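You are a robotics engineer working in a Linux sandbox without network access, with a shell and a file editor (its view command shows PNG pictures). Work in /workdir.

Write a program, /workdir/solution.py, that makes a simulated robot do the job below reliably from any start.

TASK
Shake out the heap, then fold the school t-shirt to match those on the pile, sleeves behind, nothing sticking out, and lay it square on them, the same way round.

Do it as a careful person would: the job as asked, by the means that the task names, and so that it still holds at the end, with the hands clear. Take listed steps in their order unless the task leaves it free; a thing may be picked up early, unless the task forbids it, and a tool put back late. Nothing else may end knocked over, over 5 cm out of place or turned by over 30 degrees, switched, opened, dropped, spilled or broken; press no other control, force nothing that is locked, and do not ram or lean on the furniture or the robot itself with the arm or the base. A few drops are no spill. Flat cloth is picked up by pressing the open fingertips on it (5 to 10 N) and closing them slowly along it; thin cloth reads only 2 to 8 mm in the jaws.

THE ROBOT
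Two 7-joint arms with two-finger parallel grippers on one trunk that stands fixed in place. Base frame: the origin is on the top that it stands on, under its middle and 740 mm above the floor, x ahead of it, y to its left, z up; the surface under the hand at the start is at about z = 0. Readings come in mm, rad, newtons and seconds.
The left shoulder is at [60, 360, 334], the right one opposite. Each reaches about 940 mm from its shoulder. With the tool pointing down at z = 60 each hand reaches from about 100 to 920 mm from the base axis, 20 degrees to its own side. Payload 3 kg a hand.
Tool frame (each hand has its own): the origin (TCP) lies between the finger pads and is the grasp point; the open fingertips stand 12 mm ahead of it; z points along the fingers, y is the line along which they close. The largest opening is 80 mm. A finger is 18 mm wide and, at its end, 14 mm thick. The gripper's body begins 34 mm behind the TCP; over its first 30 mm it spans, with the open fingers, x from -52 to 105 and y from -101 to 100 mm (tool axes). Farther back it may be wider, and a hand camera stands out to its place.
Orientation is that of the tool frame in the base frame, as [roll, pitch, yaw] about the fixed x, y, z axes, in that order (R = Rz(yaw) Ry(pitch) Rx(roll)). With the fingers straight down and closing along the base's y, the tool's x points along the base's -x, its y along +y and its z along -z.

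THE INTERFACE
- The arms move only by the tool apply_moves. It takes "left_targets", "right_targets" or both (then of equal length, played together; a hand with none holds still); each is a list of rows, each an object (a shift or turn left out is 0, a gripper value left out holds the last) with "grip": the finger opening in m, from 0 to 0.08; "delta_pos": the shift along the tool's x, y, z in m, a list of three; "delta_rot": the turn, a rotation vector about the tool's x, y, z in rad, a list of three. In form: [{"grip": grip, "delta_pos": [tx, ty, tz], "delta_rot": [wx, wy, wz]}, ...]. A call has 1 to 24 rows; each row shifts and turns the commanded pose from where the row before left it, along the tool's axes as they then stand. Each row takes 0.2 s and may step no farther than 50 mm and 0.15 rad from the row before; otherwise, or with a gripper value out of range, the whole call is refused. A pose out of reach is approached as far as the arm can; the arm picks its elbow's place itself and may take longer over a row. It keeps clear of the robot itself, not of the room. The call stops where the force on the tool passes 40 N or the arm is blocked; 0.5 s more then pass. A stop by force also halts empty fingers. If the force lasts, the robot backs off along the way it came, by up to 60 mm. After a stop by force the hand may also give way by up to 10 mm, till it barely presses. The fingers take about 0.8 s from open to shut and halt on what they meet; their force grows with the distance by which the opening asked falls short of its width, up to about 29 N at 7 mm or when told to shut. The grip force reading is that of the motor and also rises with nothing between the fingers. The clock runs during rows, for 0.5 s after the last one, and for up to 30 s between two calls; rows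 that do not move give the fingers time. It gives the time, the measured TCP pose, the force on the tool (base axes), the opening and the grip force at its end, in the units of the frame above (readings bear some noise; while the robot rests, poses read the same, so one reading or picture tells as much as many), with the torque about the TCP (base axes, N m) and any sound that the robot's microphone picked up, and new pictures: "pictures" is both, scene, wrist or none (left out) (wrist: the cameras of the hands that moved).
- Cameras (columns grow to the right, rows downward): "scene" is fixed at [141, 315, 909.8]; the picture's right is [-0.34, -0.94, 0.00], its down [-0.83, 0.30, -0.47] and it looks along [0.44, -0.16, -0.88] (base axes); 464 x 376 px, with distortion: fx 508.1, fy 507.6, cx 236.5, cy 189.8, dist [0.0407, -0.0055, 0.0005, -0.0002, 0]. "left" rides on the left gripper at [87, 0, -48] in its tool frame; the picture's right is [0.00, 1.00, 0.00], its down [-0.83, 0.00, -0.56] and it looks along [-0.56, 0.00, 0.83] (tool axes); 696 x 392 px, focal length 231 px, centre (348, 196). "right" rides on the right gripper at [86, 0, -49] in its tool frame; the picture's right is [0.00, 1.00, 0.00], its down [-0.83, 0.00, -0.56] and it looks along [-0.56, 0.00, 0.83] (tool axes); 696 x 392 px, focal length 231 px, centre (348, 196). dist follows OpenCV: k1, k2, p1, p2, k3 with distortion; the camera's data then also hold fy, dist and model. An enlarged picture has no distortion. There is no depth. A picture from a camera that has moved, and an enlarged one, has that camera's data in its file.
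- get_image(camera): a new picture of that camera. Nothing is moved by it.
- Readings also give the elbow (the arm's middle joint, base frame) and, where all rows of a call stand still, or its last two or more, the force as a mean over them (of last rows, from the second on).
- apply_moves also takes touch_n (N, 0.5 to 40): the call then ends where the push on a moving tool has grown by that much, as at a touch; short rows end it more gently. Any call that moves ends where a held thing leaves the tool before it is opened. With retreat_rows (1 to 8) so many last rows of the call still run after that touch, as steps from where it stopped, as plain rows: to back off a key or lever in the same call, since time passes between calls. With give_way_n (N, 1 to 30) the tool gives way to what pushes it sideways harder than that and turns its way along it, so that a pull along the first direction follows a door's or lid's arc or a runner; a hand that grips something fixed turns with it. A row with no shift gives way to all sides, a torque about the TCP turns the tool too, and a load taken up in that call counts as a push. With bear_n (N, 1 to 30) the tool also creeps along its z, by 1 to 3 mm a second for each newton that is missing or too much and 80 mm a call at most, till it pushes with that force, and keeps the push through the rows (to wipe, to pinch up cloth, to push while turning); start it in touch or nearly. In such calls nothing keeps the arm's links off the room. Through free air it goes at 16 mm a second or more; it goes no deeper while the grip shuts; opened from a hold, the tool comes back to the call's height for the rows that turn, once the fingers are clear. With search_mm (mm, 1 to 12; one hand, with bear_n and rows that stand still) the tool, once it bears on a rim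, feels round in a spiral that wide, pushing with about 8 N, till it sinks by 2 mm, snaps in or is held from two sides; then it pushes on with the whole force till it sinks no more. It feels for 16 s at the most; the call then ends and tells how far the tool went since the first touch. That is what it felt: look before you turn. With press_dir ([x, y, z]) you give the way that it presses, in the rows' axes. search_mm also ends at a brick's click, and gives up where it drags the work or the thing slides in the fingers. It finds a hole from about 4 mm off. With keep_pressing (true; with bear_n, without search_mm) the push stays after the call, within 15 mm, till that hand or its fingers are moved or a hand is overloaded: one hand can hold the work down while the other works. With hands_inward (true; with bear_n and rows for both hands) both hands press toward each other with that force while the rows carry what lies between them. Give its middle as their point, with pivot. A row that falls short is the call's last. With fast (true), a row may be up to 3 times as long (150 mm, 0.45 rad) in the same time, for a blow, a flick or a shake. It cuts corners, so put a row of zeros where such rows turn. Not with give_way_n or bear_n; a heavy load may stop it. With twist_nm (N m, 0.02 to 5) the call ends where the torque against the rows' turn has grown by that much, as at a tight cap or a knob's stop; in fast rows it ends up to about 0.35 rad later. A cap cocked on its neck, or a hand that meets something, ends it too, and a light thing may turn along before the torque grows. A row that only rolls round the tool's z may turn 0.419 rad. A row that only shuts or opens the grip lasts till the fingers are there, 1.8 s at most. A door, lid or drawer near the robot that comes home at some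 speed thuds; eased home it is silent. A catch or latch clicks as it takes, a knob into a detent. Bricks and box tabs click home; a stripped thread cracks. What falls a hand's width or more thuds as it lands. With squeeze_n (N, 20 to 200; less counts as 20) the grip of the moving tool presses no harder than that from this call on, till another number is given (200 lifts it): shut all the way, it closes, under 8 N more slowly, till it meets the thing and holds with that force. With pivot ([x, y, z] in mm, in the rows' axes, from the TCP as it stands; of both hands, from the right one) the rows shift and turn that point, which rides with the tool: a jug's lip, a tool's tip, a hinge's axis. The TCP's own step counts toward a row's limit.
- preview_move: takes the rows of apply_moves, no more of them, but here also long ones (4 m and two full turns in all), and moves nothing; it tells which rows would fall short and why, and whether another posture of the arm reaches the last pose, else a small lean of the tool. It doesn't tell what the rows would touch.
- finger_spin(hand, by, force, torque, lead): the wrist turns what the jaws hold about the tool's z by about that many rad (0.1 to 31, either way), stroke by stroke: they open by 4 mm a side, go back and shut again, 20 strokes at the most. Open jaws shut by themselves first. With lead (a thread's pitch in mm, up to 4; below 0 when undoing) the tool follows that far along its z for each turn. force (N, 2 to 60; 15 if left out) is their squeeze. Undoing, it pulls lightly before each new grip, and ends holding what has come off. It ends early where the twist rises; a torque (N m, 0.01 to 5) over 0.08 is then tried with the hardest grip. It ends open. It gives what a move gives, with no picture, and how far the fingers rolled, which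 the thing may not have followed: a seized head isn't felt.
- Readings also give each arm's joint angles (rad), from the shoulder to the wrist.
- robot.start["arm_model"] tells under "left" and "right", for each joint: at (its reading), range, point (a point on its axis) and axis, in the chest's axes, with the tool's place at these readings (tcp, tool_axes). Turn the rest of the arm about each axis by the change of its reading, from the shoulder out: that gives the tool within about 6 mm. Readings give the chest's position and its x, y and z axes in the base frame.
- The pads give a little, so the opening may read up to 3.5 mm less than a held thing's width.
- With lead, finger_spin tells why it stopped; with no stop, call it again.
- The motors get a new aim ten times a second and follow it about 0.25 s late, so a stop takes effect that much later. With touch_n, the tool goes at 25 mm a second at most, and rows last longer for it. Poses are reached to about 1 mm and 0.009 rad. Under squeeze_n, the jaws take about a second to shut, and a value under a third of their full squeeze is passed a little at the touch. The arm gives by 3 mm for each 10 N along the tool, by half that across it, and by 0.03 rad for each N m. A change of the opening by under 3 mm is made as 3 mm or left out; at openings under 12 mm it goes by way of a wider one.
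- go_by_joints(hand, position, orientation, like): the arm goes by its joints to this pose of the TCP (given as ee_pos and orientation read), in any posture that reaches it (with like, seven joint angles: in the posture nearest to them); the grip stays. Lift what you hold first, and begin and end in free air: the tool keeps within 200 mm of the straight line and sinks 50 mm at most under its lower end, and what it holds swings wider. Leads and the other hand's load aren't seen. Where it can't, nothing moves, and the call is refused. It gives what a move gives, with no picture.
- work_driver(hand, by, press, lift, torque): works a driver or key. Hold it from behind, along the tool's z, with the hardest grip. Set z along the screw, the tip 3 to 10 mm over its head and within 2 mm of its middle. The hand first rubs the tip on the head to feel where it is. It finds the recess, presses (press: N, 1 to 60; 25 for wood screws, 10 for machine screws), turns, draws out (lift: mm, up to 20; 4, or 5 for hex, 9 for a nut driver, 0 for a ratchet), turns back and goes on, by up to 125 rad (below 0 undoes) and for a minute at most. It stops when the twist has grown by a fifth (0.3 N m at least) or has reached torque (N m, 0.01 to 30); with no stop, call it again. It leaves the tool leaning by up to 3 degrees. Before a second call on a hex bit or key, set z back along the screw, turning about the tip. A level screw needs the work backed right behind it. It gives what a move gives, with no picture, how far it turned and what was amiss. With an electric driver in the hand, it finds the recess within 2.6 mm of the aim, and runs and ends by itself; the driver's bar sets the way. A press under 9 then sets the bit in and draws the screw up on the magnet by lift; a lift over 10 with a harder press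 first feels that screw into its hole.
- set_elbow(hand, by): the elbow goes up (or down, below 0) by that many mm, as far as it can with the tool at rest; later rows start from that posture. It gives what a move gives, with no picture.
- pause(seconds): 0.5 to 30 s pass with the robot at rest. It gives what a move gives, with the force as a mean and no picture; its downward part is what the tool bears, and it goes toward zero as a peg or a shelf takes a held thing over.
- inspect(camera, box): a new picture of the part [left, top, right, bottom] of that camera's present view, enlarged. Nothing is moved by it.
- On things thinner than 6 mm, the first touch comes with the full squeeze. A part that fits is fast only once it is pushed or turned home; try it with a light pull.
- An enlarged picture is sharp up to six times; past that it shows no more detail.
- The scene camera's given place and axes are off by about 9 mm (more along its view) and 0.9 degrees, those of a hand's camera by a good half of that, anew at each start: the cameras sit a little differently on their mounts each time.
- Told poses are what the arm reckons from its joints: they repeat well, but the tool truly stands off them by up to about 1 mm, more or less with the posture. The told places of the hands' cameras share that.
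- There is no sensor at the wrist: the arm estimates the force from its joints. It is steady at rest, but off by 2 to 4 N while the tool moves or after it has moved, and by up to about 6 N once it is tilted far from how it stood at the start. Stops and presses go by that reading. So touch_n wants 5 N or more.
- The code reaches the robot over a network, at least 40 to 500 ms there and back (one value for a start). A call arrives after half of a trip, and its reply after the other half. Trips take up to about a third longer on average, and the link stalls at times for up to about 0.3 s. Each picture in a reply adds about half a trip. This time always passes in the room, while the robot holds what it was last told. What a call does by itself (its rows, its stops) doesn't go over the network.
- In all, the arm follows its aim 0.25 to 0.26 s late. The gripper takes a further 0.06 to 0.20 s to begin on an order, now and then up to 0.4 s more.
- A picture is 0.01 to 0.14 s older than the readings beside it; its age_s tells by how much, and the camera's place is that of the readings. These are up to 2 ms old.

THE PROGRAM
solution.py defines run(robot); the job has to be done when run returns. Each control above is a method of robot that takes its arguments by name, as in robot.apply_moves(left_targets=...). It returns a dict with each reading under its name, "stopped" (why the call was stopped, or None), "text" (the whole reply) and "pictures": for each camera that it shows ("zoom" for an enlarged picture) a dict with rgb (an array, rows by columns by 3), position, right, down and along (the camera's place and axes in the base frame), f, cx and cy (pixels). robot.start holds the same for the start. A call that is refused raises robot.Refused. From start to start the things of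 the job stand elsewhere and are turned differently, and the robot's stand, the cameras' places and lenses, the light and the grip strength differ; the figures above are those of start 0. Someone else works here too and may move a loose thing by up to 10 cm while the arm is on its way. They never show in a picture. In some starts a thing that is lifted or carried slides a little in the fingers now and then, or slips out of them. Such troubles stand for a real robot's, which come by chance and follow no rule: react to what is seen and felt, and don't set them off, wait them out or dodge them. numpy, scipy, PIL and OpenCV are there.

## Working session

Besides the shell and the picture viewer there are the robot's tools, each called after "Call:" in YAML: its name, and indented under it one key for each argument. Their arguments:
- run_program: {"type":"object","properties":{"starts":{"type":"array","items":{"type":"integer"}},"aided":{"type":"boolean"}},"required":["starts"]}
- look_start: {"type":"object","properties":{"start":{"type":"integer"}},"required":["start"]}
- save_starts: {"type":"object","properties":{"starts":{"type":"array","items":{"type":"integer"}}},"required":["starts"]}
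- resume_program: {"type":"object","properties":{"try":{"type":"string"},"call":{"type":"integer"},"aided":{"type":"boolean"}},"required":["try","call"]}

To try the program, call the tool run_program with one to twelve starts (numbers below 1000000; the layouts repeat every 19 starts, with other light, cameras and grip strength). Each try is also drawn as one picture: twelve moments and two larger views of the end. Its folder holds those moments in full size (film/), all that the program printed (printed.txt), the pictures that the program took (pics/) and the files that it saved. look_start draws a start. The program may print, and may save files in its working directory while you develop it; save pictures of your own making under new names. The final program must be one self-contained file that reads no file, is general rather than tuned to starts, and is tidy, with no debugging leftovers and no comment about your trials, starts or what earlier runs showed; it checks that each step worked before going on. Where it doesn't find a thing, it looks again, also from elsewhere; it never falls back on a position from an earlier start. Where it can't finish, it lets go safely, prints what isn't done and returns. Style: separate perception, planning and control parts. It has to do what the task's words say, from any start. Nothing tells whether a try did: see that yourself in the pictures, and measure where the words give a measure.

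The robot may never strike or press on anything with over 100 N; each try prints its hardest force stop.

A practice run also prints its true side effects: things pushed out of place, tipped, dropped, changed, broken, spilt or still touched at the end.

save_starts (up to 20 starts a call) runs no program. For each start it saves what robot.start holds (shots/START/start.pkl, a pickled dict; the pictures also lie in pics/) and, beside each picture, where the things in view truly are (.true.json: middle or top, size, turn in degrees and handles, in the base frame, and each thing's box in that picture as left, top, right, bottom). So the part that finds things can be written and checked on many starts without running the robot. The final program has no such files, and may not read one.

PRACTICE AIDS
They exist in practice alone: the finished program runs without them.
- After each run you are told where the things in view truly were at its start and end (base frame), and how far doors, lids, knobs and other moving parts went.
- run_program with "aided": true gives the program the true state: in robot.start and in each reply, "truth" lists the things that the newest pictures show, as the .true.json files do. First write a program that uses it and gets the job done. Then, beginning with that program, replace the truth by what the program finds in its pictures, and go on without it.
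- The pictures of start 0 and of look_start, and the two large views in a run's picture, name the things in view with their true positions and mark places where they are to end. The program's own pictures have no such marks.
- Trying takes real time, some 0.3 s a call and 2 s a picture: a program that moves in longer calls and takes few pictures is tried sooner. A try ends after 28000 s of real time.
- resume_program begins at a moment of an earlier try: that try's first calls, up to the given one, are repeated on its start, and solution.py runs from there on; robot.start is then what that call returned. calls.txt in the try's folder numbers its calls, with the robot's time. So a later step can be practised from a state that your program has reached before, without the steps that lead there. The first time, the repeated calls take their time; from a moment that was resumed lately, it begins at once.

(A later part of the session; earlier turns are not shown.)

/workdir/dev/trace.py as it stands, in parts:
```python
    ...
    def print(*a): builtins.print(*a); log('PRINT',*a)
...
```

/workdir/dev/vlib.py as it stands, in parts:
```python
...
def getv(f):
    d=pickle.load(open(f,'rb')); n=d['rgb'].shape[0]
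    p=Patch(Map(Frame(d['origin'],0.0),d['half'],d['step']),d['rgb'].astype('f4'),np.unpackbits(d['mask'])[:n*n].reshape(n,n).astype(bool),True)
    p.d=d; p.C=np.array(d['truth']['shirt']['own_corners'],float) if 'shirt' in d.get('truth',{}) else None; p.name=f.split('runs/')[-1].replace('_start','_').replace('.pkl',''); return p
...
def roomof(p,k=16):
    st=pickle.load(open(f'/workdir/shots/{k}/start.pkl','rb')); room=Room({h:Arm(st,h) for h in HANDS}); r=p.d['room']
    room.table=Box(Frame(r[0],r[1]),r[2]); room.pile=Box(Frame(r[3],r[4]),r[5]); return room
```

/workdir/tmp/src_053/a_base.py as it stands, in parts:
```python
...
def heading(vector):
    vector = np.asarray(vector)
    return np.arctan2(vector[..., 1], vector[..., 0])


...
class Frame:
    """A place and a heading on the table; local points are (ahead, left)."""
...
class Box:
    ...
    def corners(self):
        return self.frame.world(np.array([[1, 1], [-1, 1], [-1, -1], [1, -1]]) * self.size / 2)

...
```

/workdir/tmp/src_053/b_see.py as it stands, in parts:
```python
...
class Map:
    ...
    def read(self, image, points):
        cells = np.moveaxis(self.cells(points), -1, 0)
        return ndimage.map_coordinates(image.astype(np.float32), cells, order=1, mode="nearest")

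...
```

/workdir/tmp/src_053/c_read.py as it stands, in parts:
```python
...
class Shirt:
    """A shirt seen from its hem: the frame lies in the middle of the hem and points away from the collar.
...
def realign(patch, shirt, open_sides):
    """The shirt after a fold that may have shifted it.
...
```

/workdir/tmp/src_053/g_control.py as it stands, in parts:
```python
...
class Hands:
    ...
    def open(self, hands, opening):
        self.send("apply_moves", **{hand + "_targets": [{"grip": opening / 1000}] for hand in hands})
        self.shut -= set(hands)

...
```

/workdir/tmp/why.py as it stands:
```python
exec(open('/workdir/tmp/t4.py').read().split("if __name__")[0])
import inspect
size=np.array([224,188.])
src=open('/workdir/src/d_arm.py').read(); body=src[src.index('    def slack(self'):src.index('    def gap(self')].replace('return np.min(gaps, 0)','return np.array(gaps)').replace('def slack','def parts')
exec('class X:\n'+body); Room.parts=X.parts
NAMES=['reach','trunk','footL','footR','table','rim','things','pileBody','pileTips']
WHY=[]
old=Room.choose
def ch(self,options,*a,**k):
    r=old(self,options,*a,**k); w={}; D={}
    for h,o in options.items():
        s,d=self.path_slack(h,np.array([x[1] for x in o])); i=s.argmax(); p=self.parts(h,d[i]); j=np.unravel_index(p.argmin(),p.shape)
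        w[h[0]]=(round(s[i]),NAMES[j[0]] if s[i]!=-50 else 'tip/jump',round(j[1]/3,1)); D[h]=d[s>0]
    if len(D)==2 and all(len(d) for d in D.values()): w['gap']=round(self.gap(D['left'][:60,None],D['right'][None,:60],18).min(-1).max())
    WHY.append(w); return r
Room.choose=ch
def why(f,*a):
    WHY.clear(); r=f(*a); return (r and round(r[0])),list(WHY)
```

View /workdir/tmp/m.png

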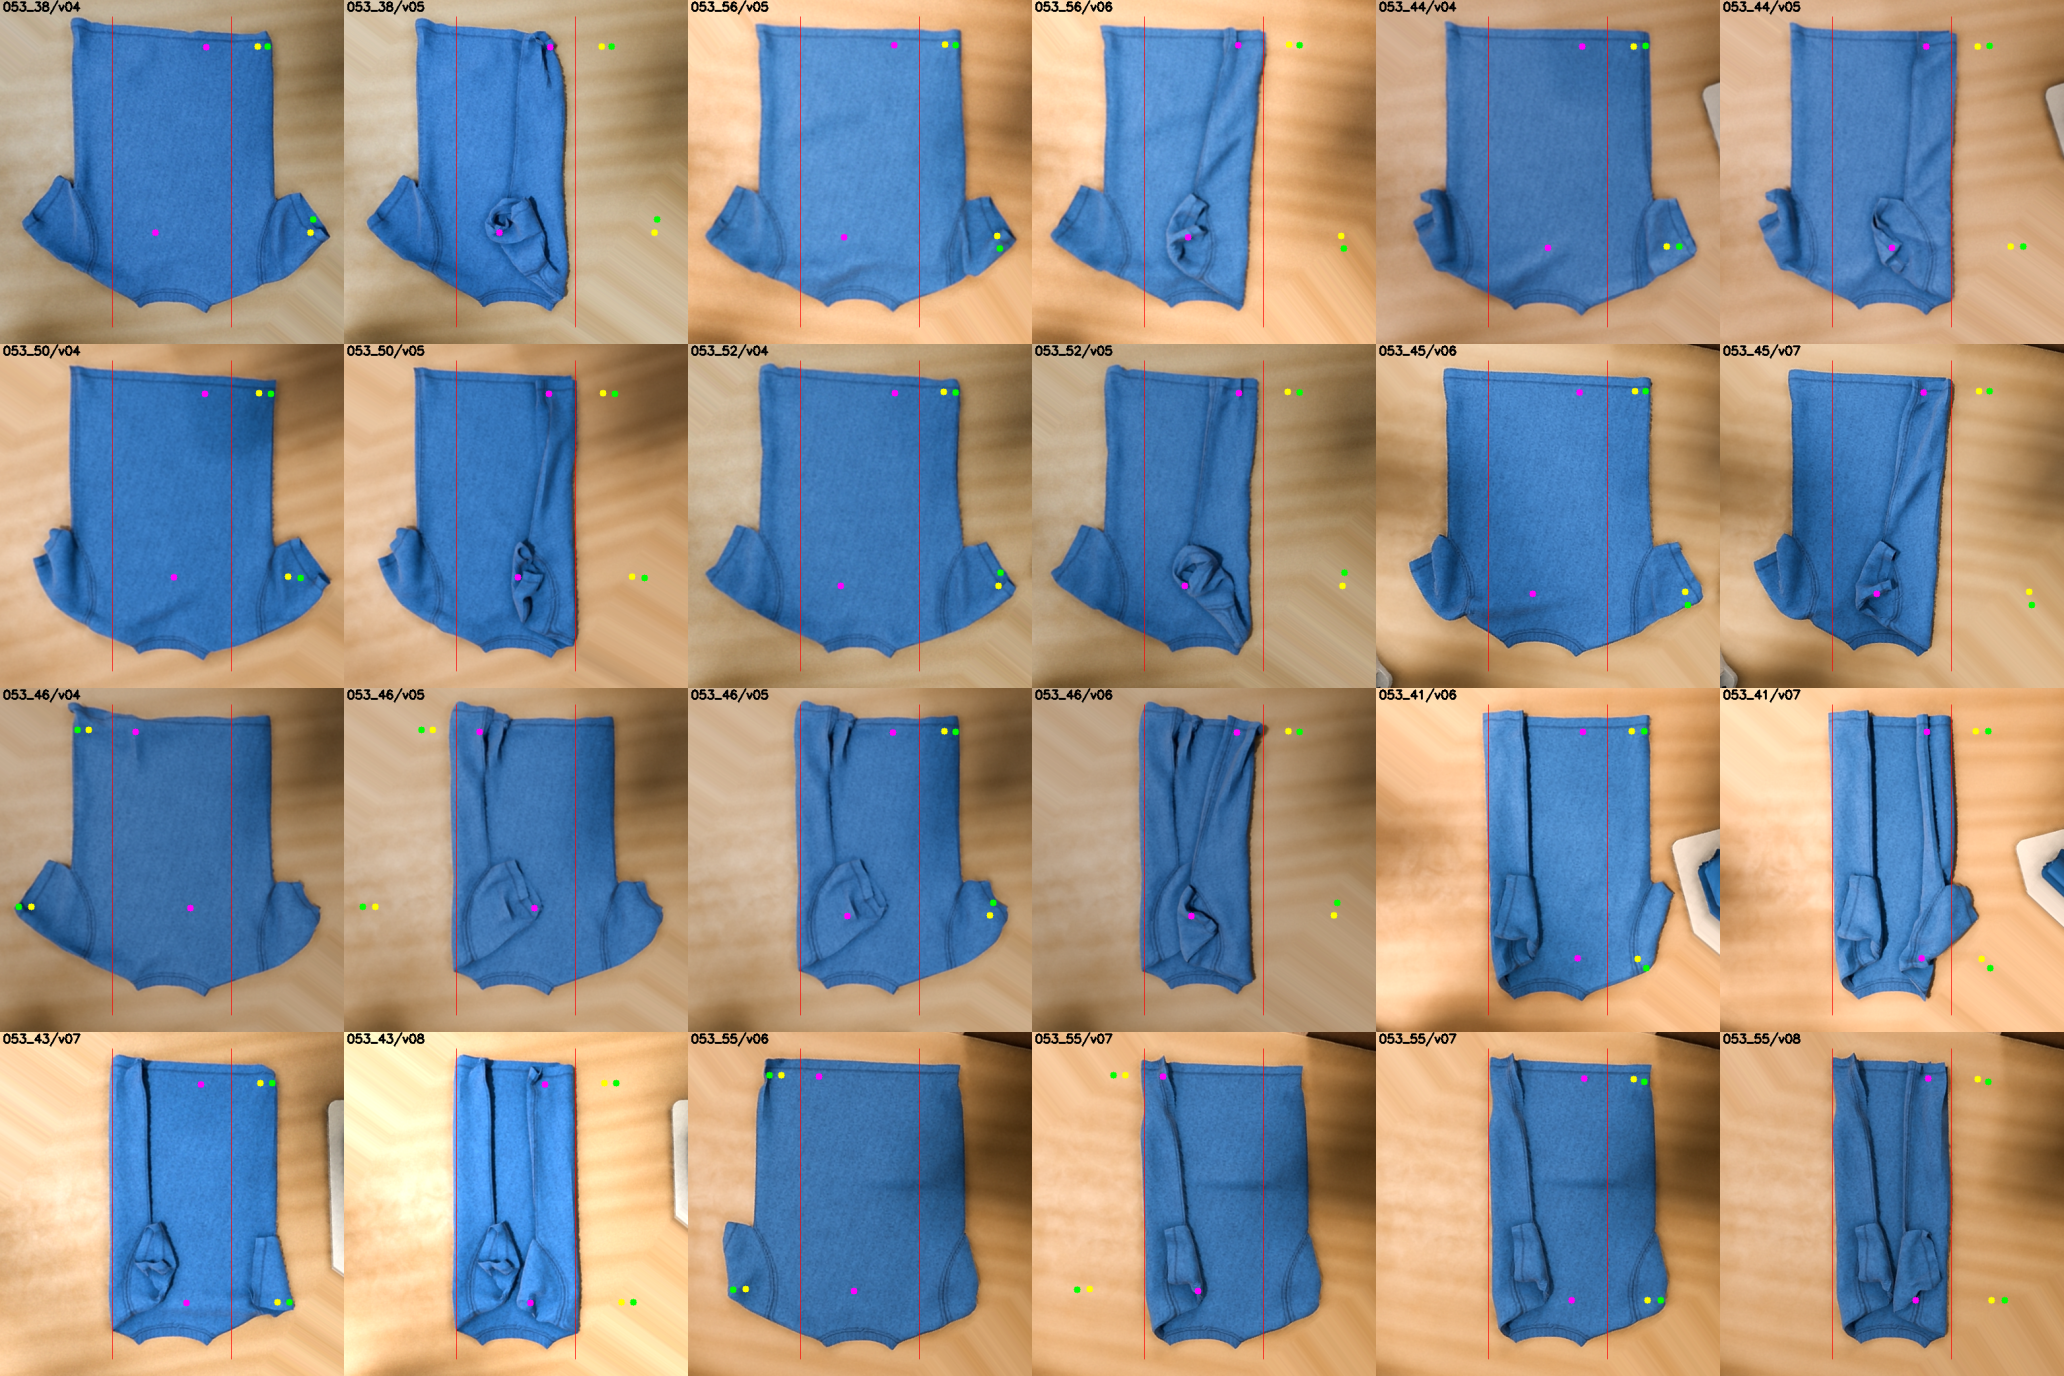

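```bash
cd /workdir; for k in 40 41 43 55; do echo "== $k"; grep -v '^#' runs/053_start$k/log.txt | grep -v "^   shirt\|LINE\|^       " | sed -n '4,40p' | cut -c1-200 | head -34; done; cat > tmp/t24.py <<'E'
exec(open('/workdir/tmp/why.py').read())
for n in '053_start45/v08 053_start55/v08'.split():
    p=getv(f'/workdir/runs/{n}.pkl'); room=roomof(p,int(n.split('start')[1].split('/')[0])%19); t=p.d['truth']['shirt']; H=p.C[:2,:2]; F=Frame(H.mean(0),heading(H.mean(0)-t['neck'][:2])); S=realign(p,Shirt(p,F,314),[])
    print(n,S.hem,room.table.corners().round().tolist(),why(plan_half_fold,room,S,size))
E
python3 tmp/t24.py
```

```text
== 40
   PACKET [ 313.6 -309.2] -13.0 [212.3 176. ] excess 4 disc [-13.3   1.8] fill 0.96 False
   folding_place 42.9s (array([565.4, 164.4]), np.float64(0.3))
LOOK v01 look(6,) call 22 t=49 after [] area 28451
   find_neck 0.0s None
LOOK v02 look(6,) call 35 t=84 after ['shake'] area 45812
   find_neck 0.0s None
   plan_spread 0.2s (array([558.8,  30. ]), np.float64(0.0))
   STEP ends [558.8  30. ] 0.0 {'left': array([415.4, 310.2,  15. ,   0.3,   0. ,   0. ]), 'right': array([ 459.4, -126.7,   15. ,    0.3,    0. ,    0. ])}
LOOK v03 look(6,) call 47 t=113 after ['ends'] area 88521
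   find_neck 0.2s (array([ 370.3, -120.3]), np.float64(0.68))
   STEP shoulders [223.9  58.7] 3.44 {'right': array([ 513.9, -184.8,   15. ,    2.9,    0. ,    0. ]), 'left': array([336.3,  33.4,  15. ,  -1. ,   0. ,   0. ])}
LOOK v04 look(6,) call 61 t=146 after ['shoulders'] area 131705
   SHIRT hem [563.1 152.4] 0.16 w 313 L 413 face -1 flat False corners [5, 8] neck -38 sleeves [-329.3  214. ] [-305.2 -230.7]
   find_neck 0.2s (array([164.7,  48.9]), np.float64(0.27))
   STEP hem [530.9 174.6] 0.3 {'left': array([525.4, 282.1,  15. ,   5.7,   0. ,   0. ]), 'right': array([558.1,  20.4,  15. ,   0.4,   0. ,   0. ])}
LOOK v05 look(6,) call 73 t=173 after ['hem'] area 136303
   SHIRT hem [548.8 176.1] 0.34 w 314 L 435 face -1 flat True corners [4, 11] neck -6 sleeves [-354.1  186.8] [-360.  -196.3]
   plan_side_fold 0.1s None
   find_neck 0.2s (array([140.8,  27.7]), np.float64(0.34))
   STEP hem [530.9 174.6] 0.3 {'left': array([483.3, 293.1,  15. ,   5.8,   0. ,   0. ]), 'right': array([566.4,  48.9,  15. ,   0.3,   0. ,   0. ])}
LOOK v06 look(6,) call 85 t=202 after ['hem'] area 135964
   SHIRT hem [551.3 182.7] 0.33 w 312 L 432 face -1 flat True corners [11, 10] neck -6 sleeves [-369.   185.3] [-357.3 -198.5]
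   plan_side_fold 0.1s None
   find_neck 0.2s (array([141.7,  40.9]), np.float64(0.33))
   plan_spread 0.8s None
   plan_spread 0.8s None
LOOK v07 look(6,) call 99 t=242 after ['shake'] area 51855
   find_neck 0.0s None
   plan_spread 0.2s (array([558.8,  30. ]), np.float64(0.0))
   STEP ends [558.8  30. ] 0.0 {'left': array([474.9, 293.1,  15. ,  -0.2,   0. ,   0. ]), 'right': array([ 466.2, -121.2,   15. ,    0.3,    0. ,    0. ])}
PRINT Not done: the shirt is not folded and on the pile
END
== 41
   PACKET [ 286.6 -309.4] 17.1 [211.5 176.2] excess 4 disc [-14.4   1.7] fill 0.96 False
   folding_place 58.8s (array([576.7,  30. ]), np.float64(0.0))
LOOK v01 look(6,) call 22 t=52 after [] area 29239
   find_neck 0.0s None
LOOK v02 look(6,) call 34 t=80 after ['shake'] area 62171
   find_neck 0.0s None
   plan_spread 0.2s (array([558.8,  30. ]), np.float64(0.0))
   STEP ends [558.8  30. ] 0.0 {'left': array([418.5, 338. ,  15. ,   0.3,   0. ,   0. ]), 'right': array([ 450.8, -114.7,   15. ,    0.1,    0. ,    0. ])}
LOOK v03 look(6,) call 46 t=105 after ['ends'] area 93827
   find_neck 0.2s (array([356.1, -93.8]), np.float64(0.65))
   STEP shoulders [219.2  30. ] 3.14 {'right': array([ 497.2, -163.6,   15. ,   -0.5,    0. ,    0. ]), 'left': array([327.7,  61. ,  15. ,  -1.3,   0. ,   0. ])}
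LOOK v04 look(6,) call 58 t=137 after ['shoulders'] area 134148
   SHIRT hem [579.6  48.4] -0.00 w 300 L 423 face -1 flat True corners [8, 4] neck 0 sleeves [-304.7  213.7] [-281.  -233.2]
   plan_side_fold 0.2s (15, {'left': array([552.9, 185.2,  15. ,  -0. ,   0. ,   0. ]), 'right': array([283. , 238.7,  15. ,  -0. ,   0. ,   0. ])})
   plan_side_fold 0.3s (6, {'left': array([556.1, -76.8,  15. ,  -0. ,   0. ,   0. ]), 'right': array([ 306.4, -140.4,   15. ,    1.8,    0.1,   -0.2])})
   plan_half_fold 0.6s None
   find_neck 0.2s None
   STEP hem [556.7  30. ] 0.0 {'left': array([551.6, 173.9,  15. ,   6. ,   0. ,   0. ]), 'right': array([554.9, -78. ,  15. ,  -0. ,   0. ,   0. ])}
LOOK v05 look(6,) call 70 t=167 after ['hem'] area 132592
   SHIRT hem [573.3  29.3] 0.00 w 306 L 432 face -1 flat False corners [3, 4] neck -8 sleeves [-365.1  171.6] [-374.6 -164.3]
   plan_side_fold 0.1s (7, {'left': array([552.2, 158.1,  15. ,   0. ,   0. ,   0. ]), 'right': array([216.3, 178.2,  15. ,   0. ,   0. ,   0. ])})
   plan_side_fold 0.1s (10, {'right': array([551.9, -96.6,  15. ,   0. ,   0. ,   0. ]), 'left': array([ 206.8, -111.9,   15. ,   -0.8,    0. ,    0. ])})
   plan_half_fold 0.1s (-7, {'left': array([[189.8, 109.2],
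   realign 0.0s (array([571.7,  31.3]), np.float64(0.02), 431, array([151.3, 152.2, 152.9, 152.8, 154.3, 156.7, 184.6, 181.4, 183. , 155.9]), array([150.9, 152. , 152.1, 152.3, 152.9, 153.4, 180.3, 17
   plan_side_fold 0.1s (8, {'left': array([548.8, 158.8,  15. ,   0. ,   0. ,   0. ]), 'right': array([216.8, 178.1,  15. ,   0. ,   0. ,   0. ])})
LOOK v06 look(10,) call 79 t=185 after ['fold'] area 102785
   realign 0.0s (array([568.2,  33.7]), np.float64(0.02), 426, array([96.9, 94.6, 92.7, 91.4, 90.2, 89. , 86.9, 86.7, 85.4, 80.5]), array([152.2, 153.4, 153.6, 152.8, 153.8, 153.8, 185.9, 178. , 165.4
   plan_side_fold 0.1s (10, {'right': array([550.1, -95.1,  15. ,   0. ,   0. ,   0. ]), 'left': array([ 206.7, -108.7,   15. ,   -0.8,    0. ,    0. ])})
LOOK v07 look(10,) call 94 t=227 after ['fold'] area 76003
   realign 0.0s (array([570. ,  36.8]), np.float64(0.06), 428, array([92. , 90.9, 91.5, 91.9, 93. , 93.3, 93.2, 94.6, 94.6, 90.8]), array([ 90.9,  91. ,  91.7,  92.2,  91.5,  88.3, 105.4, 119.2,  92.9
   plan_half_fold 0.1s (8, {'left': array([[189.7, 102.9],
LOOK v08 look(10,) call 103 t=251 after ['fold'] area 40964
   find_neck 0.0s None
PRINT Not done: the shirt is not folded and on the pile
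== 43
   PACKET [ 339.6 -379. ] -3.7 [214.3 177.7] excess 4 disc [-13.2   1.4] fill 0.96 False
   folding_place 35.0s (array([558.8, -52.6]), np.float64(-0.15))
LOOK v01 look(6,) call 22 t=41 after [] area 29872
   find_neck 0.0s None
LOOK v02 look(6,) call 34 t=72 after ['shake'] area 56924
   find_neck 0.0s None
   plan_spread 0.2s (array([558.8,   0. ]), np.float64(0.0))
   STEP ends [558.8   0. ] 0.0 {'left': array([363.5, 272.2,  15. ,   0.3,   0. ,   0. ]), 'right': array([ 431.7, -167.3,   15. ,    3.8,    0. ,    0. ])}
LOOK v03 look(6,) call 47 t=103 after ['ends'] area 85889
   find_neck 0.2s None
   plan_spread 0.2s (array([259.2,   0. ]), np.float64(3.14))
   STEP sleeves [259.2   0. ] 3.14 {'right': array([ 570.9, -237.2,   15. ,    0.9,    0. ,    0. ]), 'left': array([322.5,  61.3,  15. ,  -2.2,   0. ,   0. ])}
LOOK v04 look(6,) call 60 t=135 after ['sleeves'] area 107854
   SHIRT hem [582.1  -6.3] -0.03 w 312 L 357 face 0 flat False corners [3, 8] neck 0 sleeves [-343.6  209.5] [-329.6 -213.2]
   find_neck 0.1s None
   STEP hem [539.1 -49.6] -0.15 {'left': array([563.9, 126.7,  15. ,   5.5,   0. ,   0. ]), 'right': array([ 549.7, -134.9,   15. ,    0.8,    0. ,    0. ])}
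LOOK v05 look(6,) call 72 t=163 after ['hem'] area 135228
   SHIRT hem [557.  -56.3] -0.12 w 314 L 434 face -1 flat True corners [10, 18] neck -11 sleeves [-362.4  186.5] [-369.4 -189.5]
   find_neck 0.2s (array([125.3, -10.1]), np.float64(-0.12))
   STEP shoulders [205.4   0.8] 2.99 {'right': array([ 178.4, -158.3,   15. ,    1. ,    0.2,    0. ]), 'left': array([212.3, 121. ,  15. ,  -1.8,   0. ,   0. ])}
LOOK v06 look(6,) call 85 t=197 after ['shoulders'] area 135594
   SHIRT hem [570.9 -50.6] -0.17 w 319 L 429 face -1 flat True corners [6, 13] neck -13 sleeves [-347.6  188.4] [-368.1 -193.5]
   plan_side_fold 0.2s (15, {'left': array([569.3,  87.3,  15. ,  -0.2,   0. ,   0. ]), 'right': array([263.2, 168.3,  15. ,  -0.2,   0. ,   0. ])})
   plan_side_fold 0.2s (13, {'right': array([ 520.9, -176.1,   15. ,    0.1,    0. ,    0. ]), 'left': array([ 188.2, -156. ,   15. ,    3. ,    0. ,    0. ])})
   plan_half_fold 0.1s (21, {'left': array([[206.1,  91.5],
   realign 0.0s (array([570.8, -47.1]), np.float64(-0.13), 429, array([156.7, 159.4, 159.6, 160.4, 161.1, 162.1, 200.4, 201.4, 199. , 147.5]), array([155.3, 158.4, 158.1, 157.6, 157.7, 158.1, 157.7, 1
   plan_side_fold 0.2s (15, {'left': array([567.9,  88.2,  15. ,  -0.1,   0. ,   0. ]), 'right': array([256.7, 168.1,  15. ,  -0.1,   0. ,   0. ])})
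LOOK v07 look(10,) call 94 t=215 after ['fold'] area 104851
   realign 0.0s (array([570.8, -42.7]), np.float64(-0.12), 428, array([93.1, 94. , 95.2, 95. , 94.6, 94.6, 93.9, 94.8, 96.5, 94.7]), array([155.4, 158.9, 158.3, 157.7, 157.7, 157. , 156.2, 166.6, 175.
   plan_side_fold 0.2s (15, {'right': array([ 522.4, -172.6,   15. ,   -0.1,    0. ,    0. ]), 'left': array([ 191.1, -155.5,   15. ,    3. ,    0. ,    0. ])})
LOOK v08 look(10,) call 107 t=258 after ['fold'] area 77987
   realign 0.0s (array([572.4, -39.2]), np.float64(-0.11), 434, array([89.2, 90.4, 92. , 92.3, 92.2, 92.4, 92.5, 93.4, 95. , 94.2]), array([89.9, 90.8, 91.7, 91.2, 90.8, 91.3, 92.5, 94. , 95.6, 93.9])
   plan_half_fold 0.1s (18, {'left': array([[198.7,  80.6],
LOOK v09 look(10,) call 118 t=286 after ['fold'] area 40045
== 55
   PACKET [ 263.4 -522.5] -7.4 [211.9 175.9] excess 4 disc [-13.2   1.5] fill 0.96 False
   folding_place 73.2s (array([588.8,  52.6]), np.float64(0.15))
LOOK v01 look(6,) call 23 t=60 after [] area 29811
   find_neck 0.0s None
LOOK v02 look(6,) call 36 t=89 after ['shake'] area 63044
   find_neck 0.0s None
   plan_spread 0.2s (array([558.8,   0. ]), np.float64(0.0))
   STEP ends [558.8   0. ] 0.0 {'left': array([374.2, 205.4,  15. ,   0.2,   0. ,   0. ]), 'right': array([ 414.3, -234.8,   15. ,    0.1,    0. ,    0. ])}
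LOOK v03 look(6,) call 49 t=120 after ['ends'] area 95258
   find_neck 0.2s (array([ 411.5, -199.1]), np.float64(0.92))
   STEP shoulders [235.4  -0.8] 3.29 {'right': array([ 566.1, -228.4,   15. ,   -0.2,    0. ,    0. ]), 'left': array([342.6, -57.5,  15. ,  -1.1,   0. ,   0. ])}
LOOK v04 look(6,) call 63 t=157 after ['shoulders'] area 129003
   SHIRT hem [585.6   8.3] -0.21 w 305 L 416 face -1 flat False corners [5, 29] neck -3 sleeves [-286.6  192.2] [-295.4 -237.5]
   plan_side_fold 0.1s (8, {'left': array([593. , 138.4,  15. ,   0. ,   0. ,   0. ]), 'right': array([348.3, 231.2,  15. ,  -0.2,   0. ,   0. ])})
   plan_side_fold 0.3s (11, {'left': array([ 518.3, -102.4,   15. ,   -0.2,    0. ,    0. ]), 'right': array([ 264. , -121.9,   15. ,    2.9,    0. ,    0. ])})
   plan_half_fold 0.5s None
   find_neck 0.2s (array([179.6,  86.8]), np.float64(-0.24))
   STEP shoulders [235.4  -0.8] 3.29 {'right': array([215.3, -66.4,  15. ,   1.7,   0. ,   0. ]), 'left': array([281.1, 207.1,  15. ,  -3.3,   0. ,   0. ])}
LOOK v05 look(6,) call 77 t=194 after ['shoulders'] area 128885
   SHIRT hem [607.5  49.2] 0.12 w 309 L 412 face -1 flat False corners [1, 15] neck 0 sleeves [-358.3  164. ] [-327.1 -201.4]
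   plan_side_fold 0.1s (15, {'left': array([570.4, 181.8,  15. ,   0.1,   0. ,   0. ]), 'right': array([242.6, 146.5,  15. ,   0.1,   0. ,   0. ])})
   plan_side_fold 0.1s (8, {'left': array([593. , -79.8,  15. ,  -0.1,   0. ,   0. ]), 'right': array([ 312.7, -167.8,   15. ,    3.3,    0. ,    0. ])})
   plan_half_fold 0.7s None
   find_neck 0.2s None
   STEP hem [569.1  49.6] 0.15 {'left': array([569.6, 178.3,  15. ,   5.9,   0. ,   0. ]), 'right': array([591.3, -76. ,  15. ,   0.1,   0. ,   0. ])}
LOOK v06 look(6,) call 89 t=222 after ['hem'] area 135808
   SHIRT hem [590.6  47. ] 0.17 w 312 L 432 face -1 flat True corners [11, 12] neck -9 sleeves [-360.3  190.2] [-366.3 -181.4]
   plan_side_fold 0.1s (10, {'left': array([544.5, 163.9,  15. ,   0.2,   0. ,   0. ]), 'right': array([215. , 148.5,  15. ,   0.2,   0. ,   0. ])})
   plan_side_fold 0.1s (10, {'left': array([589.3, -75.6,  15. ,  -0.1,   0. ,   0. ]), 'right': array([ 265. , -169.9,   15. ,    3.3,    0. ,    0. ])})
   plan_half_fold 0.1s (-1, {'left': array([[196.3,  58.8],
   realign 0.0s (array([589.7,  51.8]), np.float64(0.21), 433, array([144. , 153.5, 155.2, 155.4, 156.3, 157.6, 203.8, 202.1, 197.2, 164.2]), array([148.6, 153.1, 156. , 158. , 158.6, 159. , 161.3, 17
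   plan_side_fold 0.2s (10, {'left': array([543.5, 163.2,  15. ,   0.2,   0. ,   0. ]), 'right': array([215.8, 148.7,  15. ,   0.2,   0. ,   0. ])})
LOOK v07 look(10,) call 98 t=240 after ['fold'] area 102078
   realign 0.0s (array([584.8,  58.1]), np.float64(0.22), 429, array([86.8, 82.6, 88.5, 87.6, 86.2, 85.4, 84.2, 84.2, 84.6, 78.9]), array([153.9, 157.4, 159.8, 161.2, 161.6, 161.3, 162.8, 173. , 178.8
053_start45/v08 Frame(origin=array([569.8, 139.9]), angle=np.float64(0.16290538679092773)) [[674.0, 527.0], [-132.0, 534.0], [-142.0, -615.0], [664.0, -622.0]] (None, [{'l': (-32, 'rim', np.float64(0.3)), 'r': (-56, 'rim', np.float64(0.3))}, {'l': (-20, 'rim', np.float64(0.3)), 'r': (-45, 'rim', np.float64(0.3))}, {'l': (-8, 'rim', np.float64(0.3)), 'r': (-33, 'rim', np.float64(0.0))}, {'l': (4, 'rim', np.float64(0.0)), 'r': (-21, 'rim', np.float64(0.0))}, {'l': (15, 'rim', np.float64(0.0)), 'r': (-9, 'rim', np.float64(0.0))}, {'l': (27, 'rim', np.float64(0.0)), 'r': (3, 'rim', np.float64(0.3)), 'gap': 24}, {'l': (20, 'reach', np.float64(2.0)), 'r': (-10, 'trunk', np.float64(3.0))}, {'l': (20, 'reach', np.float64(2.7)), 'r': (-4, 'rim', np.float64(12.0))}, {'l': (22, 'reach', np.float64(3.0)), 'r': (-9, 'rim', np.float64(12.0))}, {'l': (20, 'reach', np.float64(2.0)), 'r': (-16, 'rim', np.float64(12.0))}, {'l': (26, 'reach', np.float64(2.7)), 'r': (-16, 'rim', np.float64(12.0))}, {'l': (24, 'reach', np.float64(2.7)), 'r': (-21, 'rim', np.float64(12.0))}, {'l': (18, 'reach', np.float64(2.3)), 'r': (-28, 'rim', np.float64(12.0))}, {'l': (22, 'rim', np.float64(12.3)), 'r': (-28, 'rim', np.float64(12.0))}, {'l': (18, 'rim', np.float64(12.3)), 'r': (-33, 'rim', np.float64(12.0))}])
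053_start55/v08 Frame(origin=array([584.6,  60.6]), angle=np.float64(0.23153782981002036)) [[675.0, 450.0], [-140.0, 450.0], [-140.0, -755.0], [675.0, -755.0]] (None, [{'l': (-32, 'rim', np.float64(0.0)), 'r': (-65, 'rim', np.float64(0.3))}, {'l': (-21, 'rim', np.float64(0.0)), 'r': (-54, 'rim', np.float64(0.3))}, {'l': (-9, 'rim', np.float64(0.0)), 'r': (-42, 'rim', np.float64(0.0))}, {'l': (3, 'rim', np.float64(0.3)), 'r': (-30, 'rim', np.float64(0.0))}, {'l': (15, 'rim', np.float64(0.0)), 'r': (-19, 'rim', np.float64(0.0))}, {'l': (26, 'rim', np.float64(0.0)), 'r': (-7, 'rim', np.float64(0.0))}, {'l': (35, 'trunk', np.float64(6.0)), 'r': (5, 'rim', np.float64(0.3)), 'gap': 22}, {'l': (-12, 'trunk', np.float64(3.0)), 'r': (10, 'rim', np.float64(12.0))}, {'l': (-14, 'trunk', np.float64(3.0)), 'r': (10, 'rim', np.float64(12.0))}, {'l': (-18, 'trunk', np.float64(3.0)), 'r': (4, 'rim', np.float64(12.0))}, {'l': (-1, 'trunk', np.float64(3.0)), 'r': (-1, 'rim', np.float64(12.0))}, {'l': (-3, 'trunk', np.float64(3.0)), 'r': (-1, 'rim', np.float64(12.0))}, {'l': (-6, 'trunk', np.float64(3.0)), 'r': (-7, 'rim', np.float64(12.0))}, {'l': (11, 'trunk', np.float64(3.0)), 'r': (-13, 'rim', np.float64(12.3))}, {'l': (9, 'trunk', np.float64(3.0)), 'r': (-13, 'rim', np.float64(12.3))}, {'l': (6, 'trunk', np.float64(3.0)), 'r': (-19, 'rim', np.float64(12.3))}])
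```

```bash
cd /workdir; ls; wc -l src/*.py; cat src/a_base.py src/b_see.py
```

```text
__pycache__
cat.py
dev
exp
grid.py
mk.sh
mont.py
pics
runs
shots
solution.py
src
start0
tmp
   79 src/a_base.py
  219 src/b_see.py
  201 src/c_read.py
  271 src/d_arm.py
  200 src/e_plan.py
  167 src/f_fold.py
  200 src/g_control.py
  330 src/h_job.py
 1667 total
"""Shake out a t-shirt, fold it like those on the pile and lay it on them.

Lengths are in mm and angles in rad, in the robot's base frame. The file has
five parts: geometry, perception, planning, control and the job itself.
"""
import contextlib
import functools
import itertools
from dataclasses import dataclass, replace

import cv2
import numpy as np
from scipy import ndimage, optimize, signal, stats
from scipy.spatial.transform import Rotation

HANDS = ("left", "right")


class Trouble(Exception):
    """A step did not work; the job looks again and goes on from what it sees."""


# ------------------------------------------------------------------ geometry

def unit(angle):
    return np.stack([np.cos(angle), np.sin(angle)], -1)


def heading(vector):
    vector = np.asarray(vector)
    return np.arctan2(vector[..., 1], vector[..., 0])


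def wrap(angle, about=0.0, period=2 * np.pi):
    return (angle - about + period / 2) % period - period / 2 + about


def norm(vector):
    return np.linalg.norm(vector, axis=-1)


@dataclass
class Frame:
    """A place and a heading on the table; local points are (ahead, left)."""
    origin: np.ndarray
    angle: float

    @property
    def axes(self):
        return unit(self.angle + np.array([0, np.pi / 2]))

    def world(self, points):
        return self.origin + np.asarray(points, float) @ self.axes

    def local(self, points):
        return (np.asarray(points, float) - self.origin) @ self.axes.T


@dataclass
class Box:
    """A rectangle on the table, centred on its frame."""
    frame: Frame
    size: np.ndarray

    def corners(self):
        return self.frame.world(np.array([[1, 1], [-1, 1], [-1, -1], [1, -1]]) * self.size / 2)

    def distance(self, points):
        """Distance from the outline, below zero inside."""
        over = np.abs(self.frame.local(points)) - self.size / 2
        return norm(np.maximum(over, 0)) + np.minimum(over.max(-1), 0)

    def grown(self, by):
        return Box(self.frame, self.size + 2 * by)

    @staticmethod
    def between(frame, low, high):
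        low, high = np.asarray(low, float), np.asarray(high, float)
        return Box(Frame(frame.world((low + high) / 2), frame.angle), high - low)


# ---------------------------------------------------------------- perception

RING_STEP = 2.0     # spacing of the points of an outline
PILE_TOP = 50.0


@dataclass
class Map:
    """A square top view of a level plane; rows run ahead, columns to the left."""
    frame: Frame
    half: float
    step: float = 1.0

    def points(self):
        ticks = np.arange(-self.half, self.half + self.step / 2, self.step)
        return self.frame.world(np.stack(np.meshgrid(ticks, ticks, indexing="ij"), -1))

    def world(self, cells):
        return self.frame.world(np.asarray(cells) * self.step - self.half)

    def cells(self, points):
        return (self.frame.local(points) + self.half) / self.step

    def read(self, image, points):
        cells = np.moveaxis(self.cells(points), -1, 0)
        return ndimage.map_coordinates(image.astype(np.float32), cells, order=1, mode="nearest")

    def draw(self, picture, z=0.0):
        """The picture laid out on the plane at height z, and where it covers it."""
        column, row, seen = project(picture, self.points(), z)
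        rgb = cv2.remap(np.ascontiguousarray(picture["rgb"]), column.astype(np.float32),
                        row.astype(np.float32), cv2.INTER_CUBIC, borderMode=cv2.BORDER_REPLICATE)
        return rgb.astype(np.float32), seen


def project(picture, points, z):
    """Column and row of table points at height z, and whether they are in view."""
    rays = np.concatenate([points, np.full_like(points[..., :1], z)], -1) - picture["position"]
    depth = np.maximum(rays @ picture["along"], 1.0)
    column = picture["cx"] + picture["f"] * (rays @ picture["right"]) / depth
    row = picture["cy"] + picture["f"] * (rays @ picture["down"]) / depth
    rows, columns = picture["rgb"].shape[:2]
    return column, row, (column > 1) & (column < columns - 2) & (row > 1) & (row < rows - 2)


def corrected(picture, mount):
    """The picture with its camera turned and shifted as it truly sits: a rotation vector and a shift, in its own axes."""
    axes = np.array([picture[name] for name in ("right", "down", "along")], float)
    right, down, along = Rotation.from_rotvec(mount[:3]).as_matrix().T @ axes
    return {**picture, "position": picture["position"] + mount[3:] @ axes, "right": right, "down": down, "along": along}


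def fit_mount(sightings):
    """How a camera truly sits, from (picture, point) sightings of one mark on top of the pile."""
    pixels = [project(picture, point, PILE_TOP)[:2] for picture, point in sightings]

    def misfit(values):
        errors = [np.subtract(project(corrected(picture, values[:6]), values[6:8], values[8])[:2], pixel)
                  for (picture, _), pixel in zip(sightings, pixels)]
        return np.r_[np.ravel(errors) / 0.6, values[:3] / 0.01, values[3:6] / 5, (values[8] - PILE_TOP) / 2]

    guess = np.r_[np.zeros(6), sightings[0][1], PILE_TOP]
    return optimize.least_squares(misfit, guess, x_scale=[0.01] * 3 + [5] * 6, loss="soft_l1", f_scale=2).x[:6]


def log_colour(rgb, blur):
    return np.log(cv2.GaussianBlur(rgb, (0, 0), blur) + 6)


def is_blue(rgb, blur=1.0):
    colour = log_colour(rgb, blur)
    return colour[..., 2] - colour[..., 0] > 0.28


def room_angle(pictures, centre):
    """The heading, up to quarter turns, that most straight lines around a point share."""
    plan = Map(Frame(centre, 0.0), 700, 4)
    weight = np.zeros(180)
    for picture in pictures:
        rgb, seen = plan.draw(picture)
        grey = log_colour(rgb, 1.5).mean(-1)
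        slope = np.stack(np.gradient(grey), -1)[ndimage.binary_erosion(seen, iterations=5)]
        bins = np.round(heading(slope) / (np.pi / 2) * 180).astype(int) % 180
        weight += np.bincount(bins, np.minimum(norm(slope), 0.04), 180)
    return wrap(ndimage.gaussian_filter1d(weight, 2, mode="wrap").argmax() * np.pi / 360, 0, np.pi / 2)


def table_region(picture, plan):
    """The smooth, warm-coloured stretch that surrounds the robot's foot, and what is in view."""
    colour = log_colour(picture["rgb"].astype(np.float32), 1.3)
    warmth = colour[..., 0] - colour[..., 2]
    grey = np.percentile(warmth[warmth > -0.2], 20)
    slope = np.hypot(*np.gradient(colour[..., 0]))
    smooth = ndimage.binary_opening((slope < 0.035) & (warmth > grey + 0.25), np.ones((5, 5)))
    column, row, seen = project(picture, plan.points(), 0.0)
    labels = ndimage.map_coordinates(ndimage.label(smooth)[0], [row, column], order=0) * seen
    near = labels[(norm(plan.points()) < 400) & (labels > 0)]
    return labels == (np.bincount(near).argmax() if len(near) else -1), seen


def find_table(pictures):
    """The table top, as far as the pictures agree on it, or None."""
    plan = Map(Frame(np.zeros(2), 0.0), 1200, 5)
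    votes, views = np.sum([table_region(picture, plan) for picture in pictures], 0)
    points = plan.points()[votes >= np.clip(views, 1, 2)]
    if len(points) * plan.step ** 2 < 1e5:
        return None
    frame = Frame(np.zeros(2), room_angle(pictures, points.mean(0)))
    low, high = np.percentile(frame.local(points), [0.1, 99.9], 0)
    return Box.between(frame, low, high).grown(10)


@dataclass
class Patch:
    """One connected piece of blue cloth in a top view."""
    plan: Map
    rgb: np.ndarray
    mask: np.ndarray
    whole: bool

    def __post_init__(self):
        self.area = self.mask.sum() * self.plan.step ** 2
        self.centre = self.plan.world(np.argwhere(self.mask).mean(0))
        contours = cv2.findContours(self.mask.astype(np.uint8), cv2.RETR_EXTERNAL, cv2.CHAIN_APPROX_NONE)[0]
        ring = self.plan.world(max(contours, key=len)[:, 0, ::-1])
        ring = ndimage.gaussian_filter1d(ring, 1.5, axis=0, mode="wrap")
        if cv2.contourArea(ring.astype(np.float32), True) < 0:
            ring = ring[::-1]
        along = np.r_[0, np.cumsum(norm(np.diff(ring, axis=0)))]
        ticks = np.arange(0, along[-1], RING_STEP)
        self.ring = np.stack([np.interp(ticks, along, c) for c in ring.T], -1)

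    def depths(self):
        return (ndimage.distance_transform_edt(self.mask) - ndimage.distance_transform_edt(~self.mask)) * self.plan.step

    def depth(self, points):
        """How far points lie inside the outline."""
        return self.plan.read(self.depths, points)

    def box(self):
        """The smallest rectangle around it, heading along its longer sides."""
        centre, size, degrees = cv2.minAreaRect(self.ring.astype(np.float32))
        angle = np.radians(degrees) + (np.pi / 2 if size[0] < size[1] else 0)
        return Box(Frame(np.array(centre), angle), np.array(sorted(size, reverse=True)))

    def marks(self):
        """The points of the chest print that show: those of the disc, and those of the lettering."""
        colour = log_colour(self.rgb, 0.8 / self.plan.step)
        inner = ndimage.binary_erosion(self.mask, iterations=max(1, int(4 / self.plan.step)))
        pale = inner & (colour[..., 0] > np.median(colour[..., 0][self.mask]) + 0.6)
        warmth = colour[..., 0] - colour[..., 2]
        disc = ndimage.binary_opening(pale & (warmth > 0.35), iterations=max(1, int(2 / self.plan.step)))
        rim = ndimage.binary_dilation(disc, iterations=max(2, int(7 / self.plan.step)))
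        return [self.plan.world(np.argwhere(m)) for m in (disc, pale & ~rim & (warmth > -0.3))]


def hidden_by(box, picture, points, z):
    """Which points at height z the pile hides from a camera."""
    eye = np.asarray(picture["position"])
    shares = [(eye[2] - height) / (eye[2] - z) for height in (z, PILE_TOP / 2, PILE_TOP + 4)]
    return np.min([box.distance(eye[:2] + (points - eye[:2]) * share) for share in shares], 0) < 15


def find_patches(picture, plan, z, allowed=None):
    """The pieces of blue cloth in a picture, taken to lie at height z, largest first."""
    rgb, seen = plan.draw(picture, z)
    blue = is_blue(rgb, 1.0 / plan.step) & seen
    if allowed is not None:
        blue &= allowed(plan.points())
    labels, count = ndimage.label(ndimage.binary_opening(ndimage.binary_fill_holes(blue), iterations=2))
    unseen = ~ndimage.binary_erosion(seen, iterations=3)
    masks = [labels == k for k in range(1, count + 1)]
    patches = [Patch(plan, rgb, m, not (m & unseen).any()) for m in masks if m.sum() * plan.step ** 2 > 6000]
    return sorted(patches, key=lambda patch: -patch.area)


def printed_box(patch):
    """The rectangle of a folded shirt that lies front up, heading toward its collar, or None."""
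    box = patch.box()
    disc, letters = patch.marks()
    cell = patch.plan.step ** 2
    if len(disc) * cell < 500 or len(letters) * cell < 100 or patch.area < 0.8 * box.size.prod():
        return None
    quarters = round(wrap(heading(disc.mean(0) - np.median(letters, 0)) - box.frame.angle) / (np.pi / 2))
    size = box.size[::-1] if quarters % 2 else box.size
    return Box(Frame(box.frame.origin, wrap(box.frame.angle + quarters * np.pi / 2)), size)


def find_pile(patches):
    """The pile among the patches: a folded shirt with a pale board showing around it."""
    for patch in patches:
        box = printed_box(patch)
        if box is None or not patch.whole or not 150 < box.size.min() < box.size.max() < 310:
            continue
        colour = log_colour(patch.rgb, 0.5)
        warmth = colour[..., 0] - colour[..., 2]
        away = box.distance(patch.plan.points())
        board, beyond = warmth[(away > 2) & (away < 14)], warmth[(away > 45) & (away < 70)]
        if np.percentile(board, 35) < np.median(beyond) - 0.15:
            return box
    return None


def find_tips(patch):
    """Where the outline comes to a point, as indices of the ring."""
    ring, span = patch.ring, int(30 / RING_STEP)
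    turn = wrap(heading(np.roll(ring, -span, 0) - ring) - heading(ring - np.roll(ring, span, 0)))
    peaks = signal.find_peaks(np.tile(turn, 3), height=0.6, distance=span * 0.8)[0] - len(ring)
    return peaks[(peaks >= 0) & (peaks < len(ring))]


def inward(patch, point):
    """The heading from a point of the outline into the cloth."""
    cells = np.argwhere(patch.mask)
    near = cells[norm(cells - patch.plan.cells(point)) * patch.plan.step < 45]
    return heading(patch.plan.world(near.mean(0)) - point)
```

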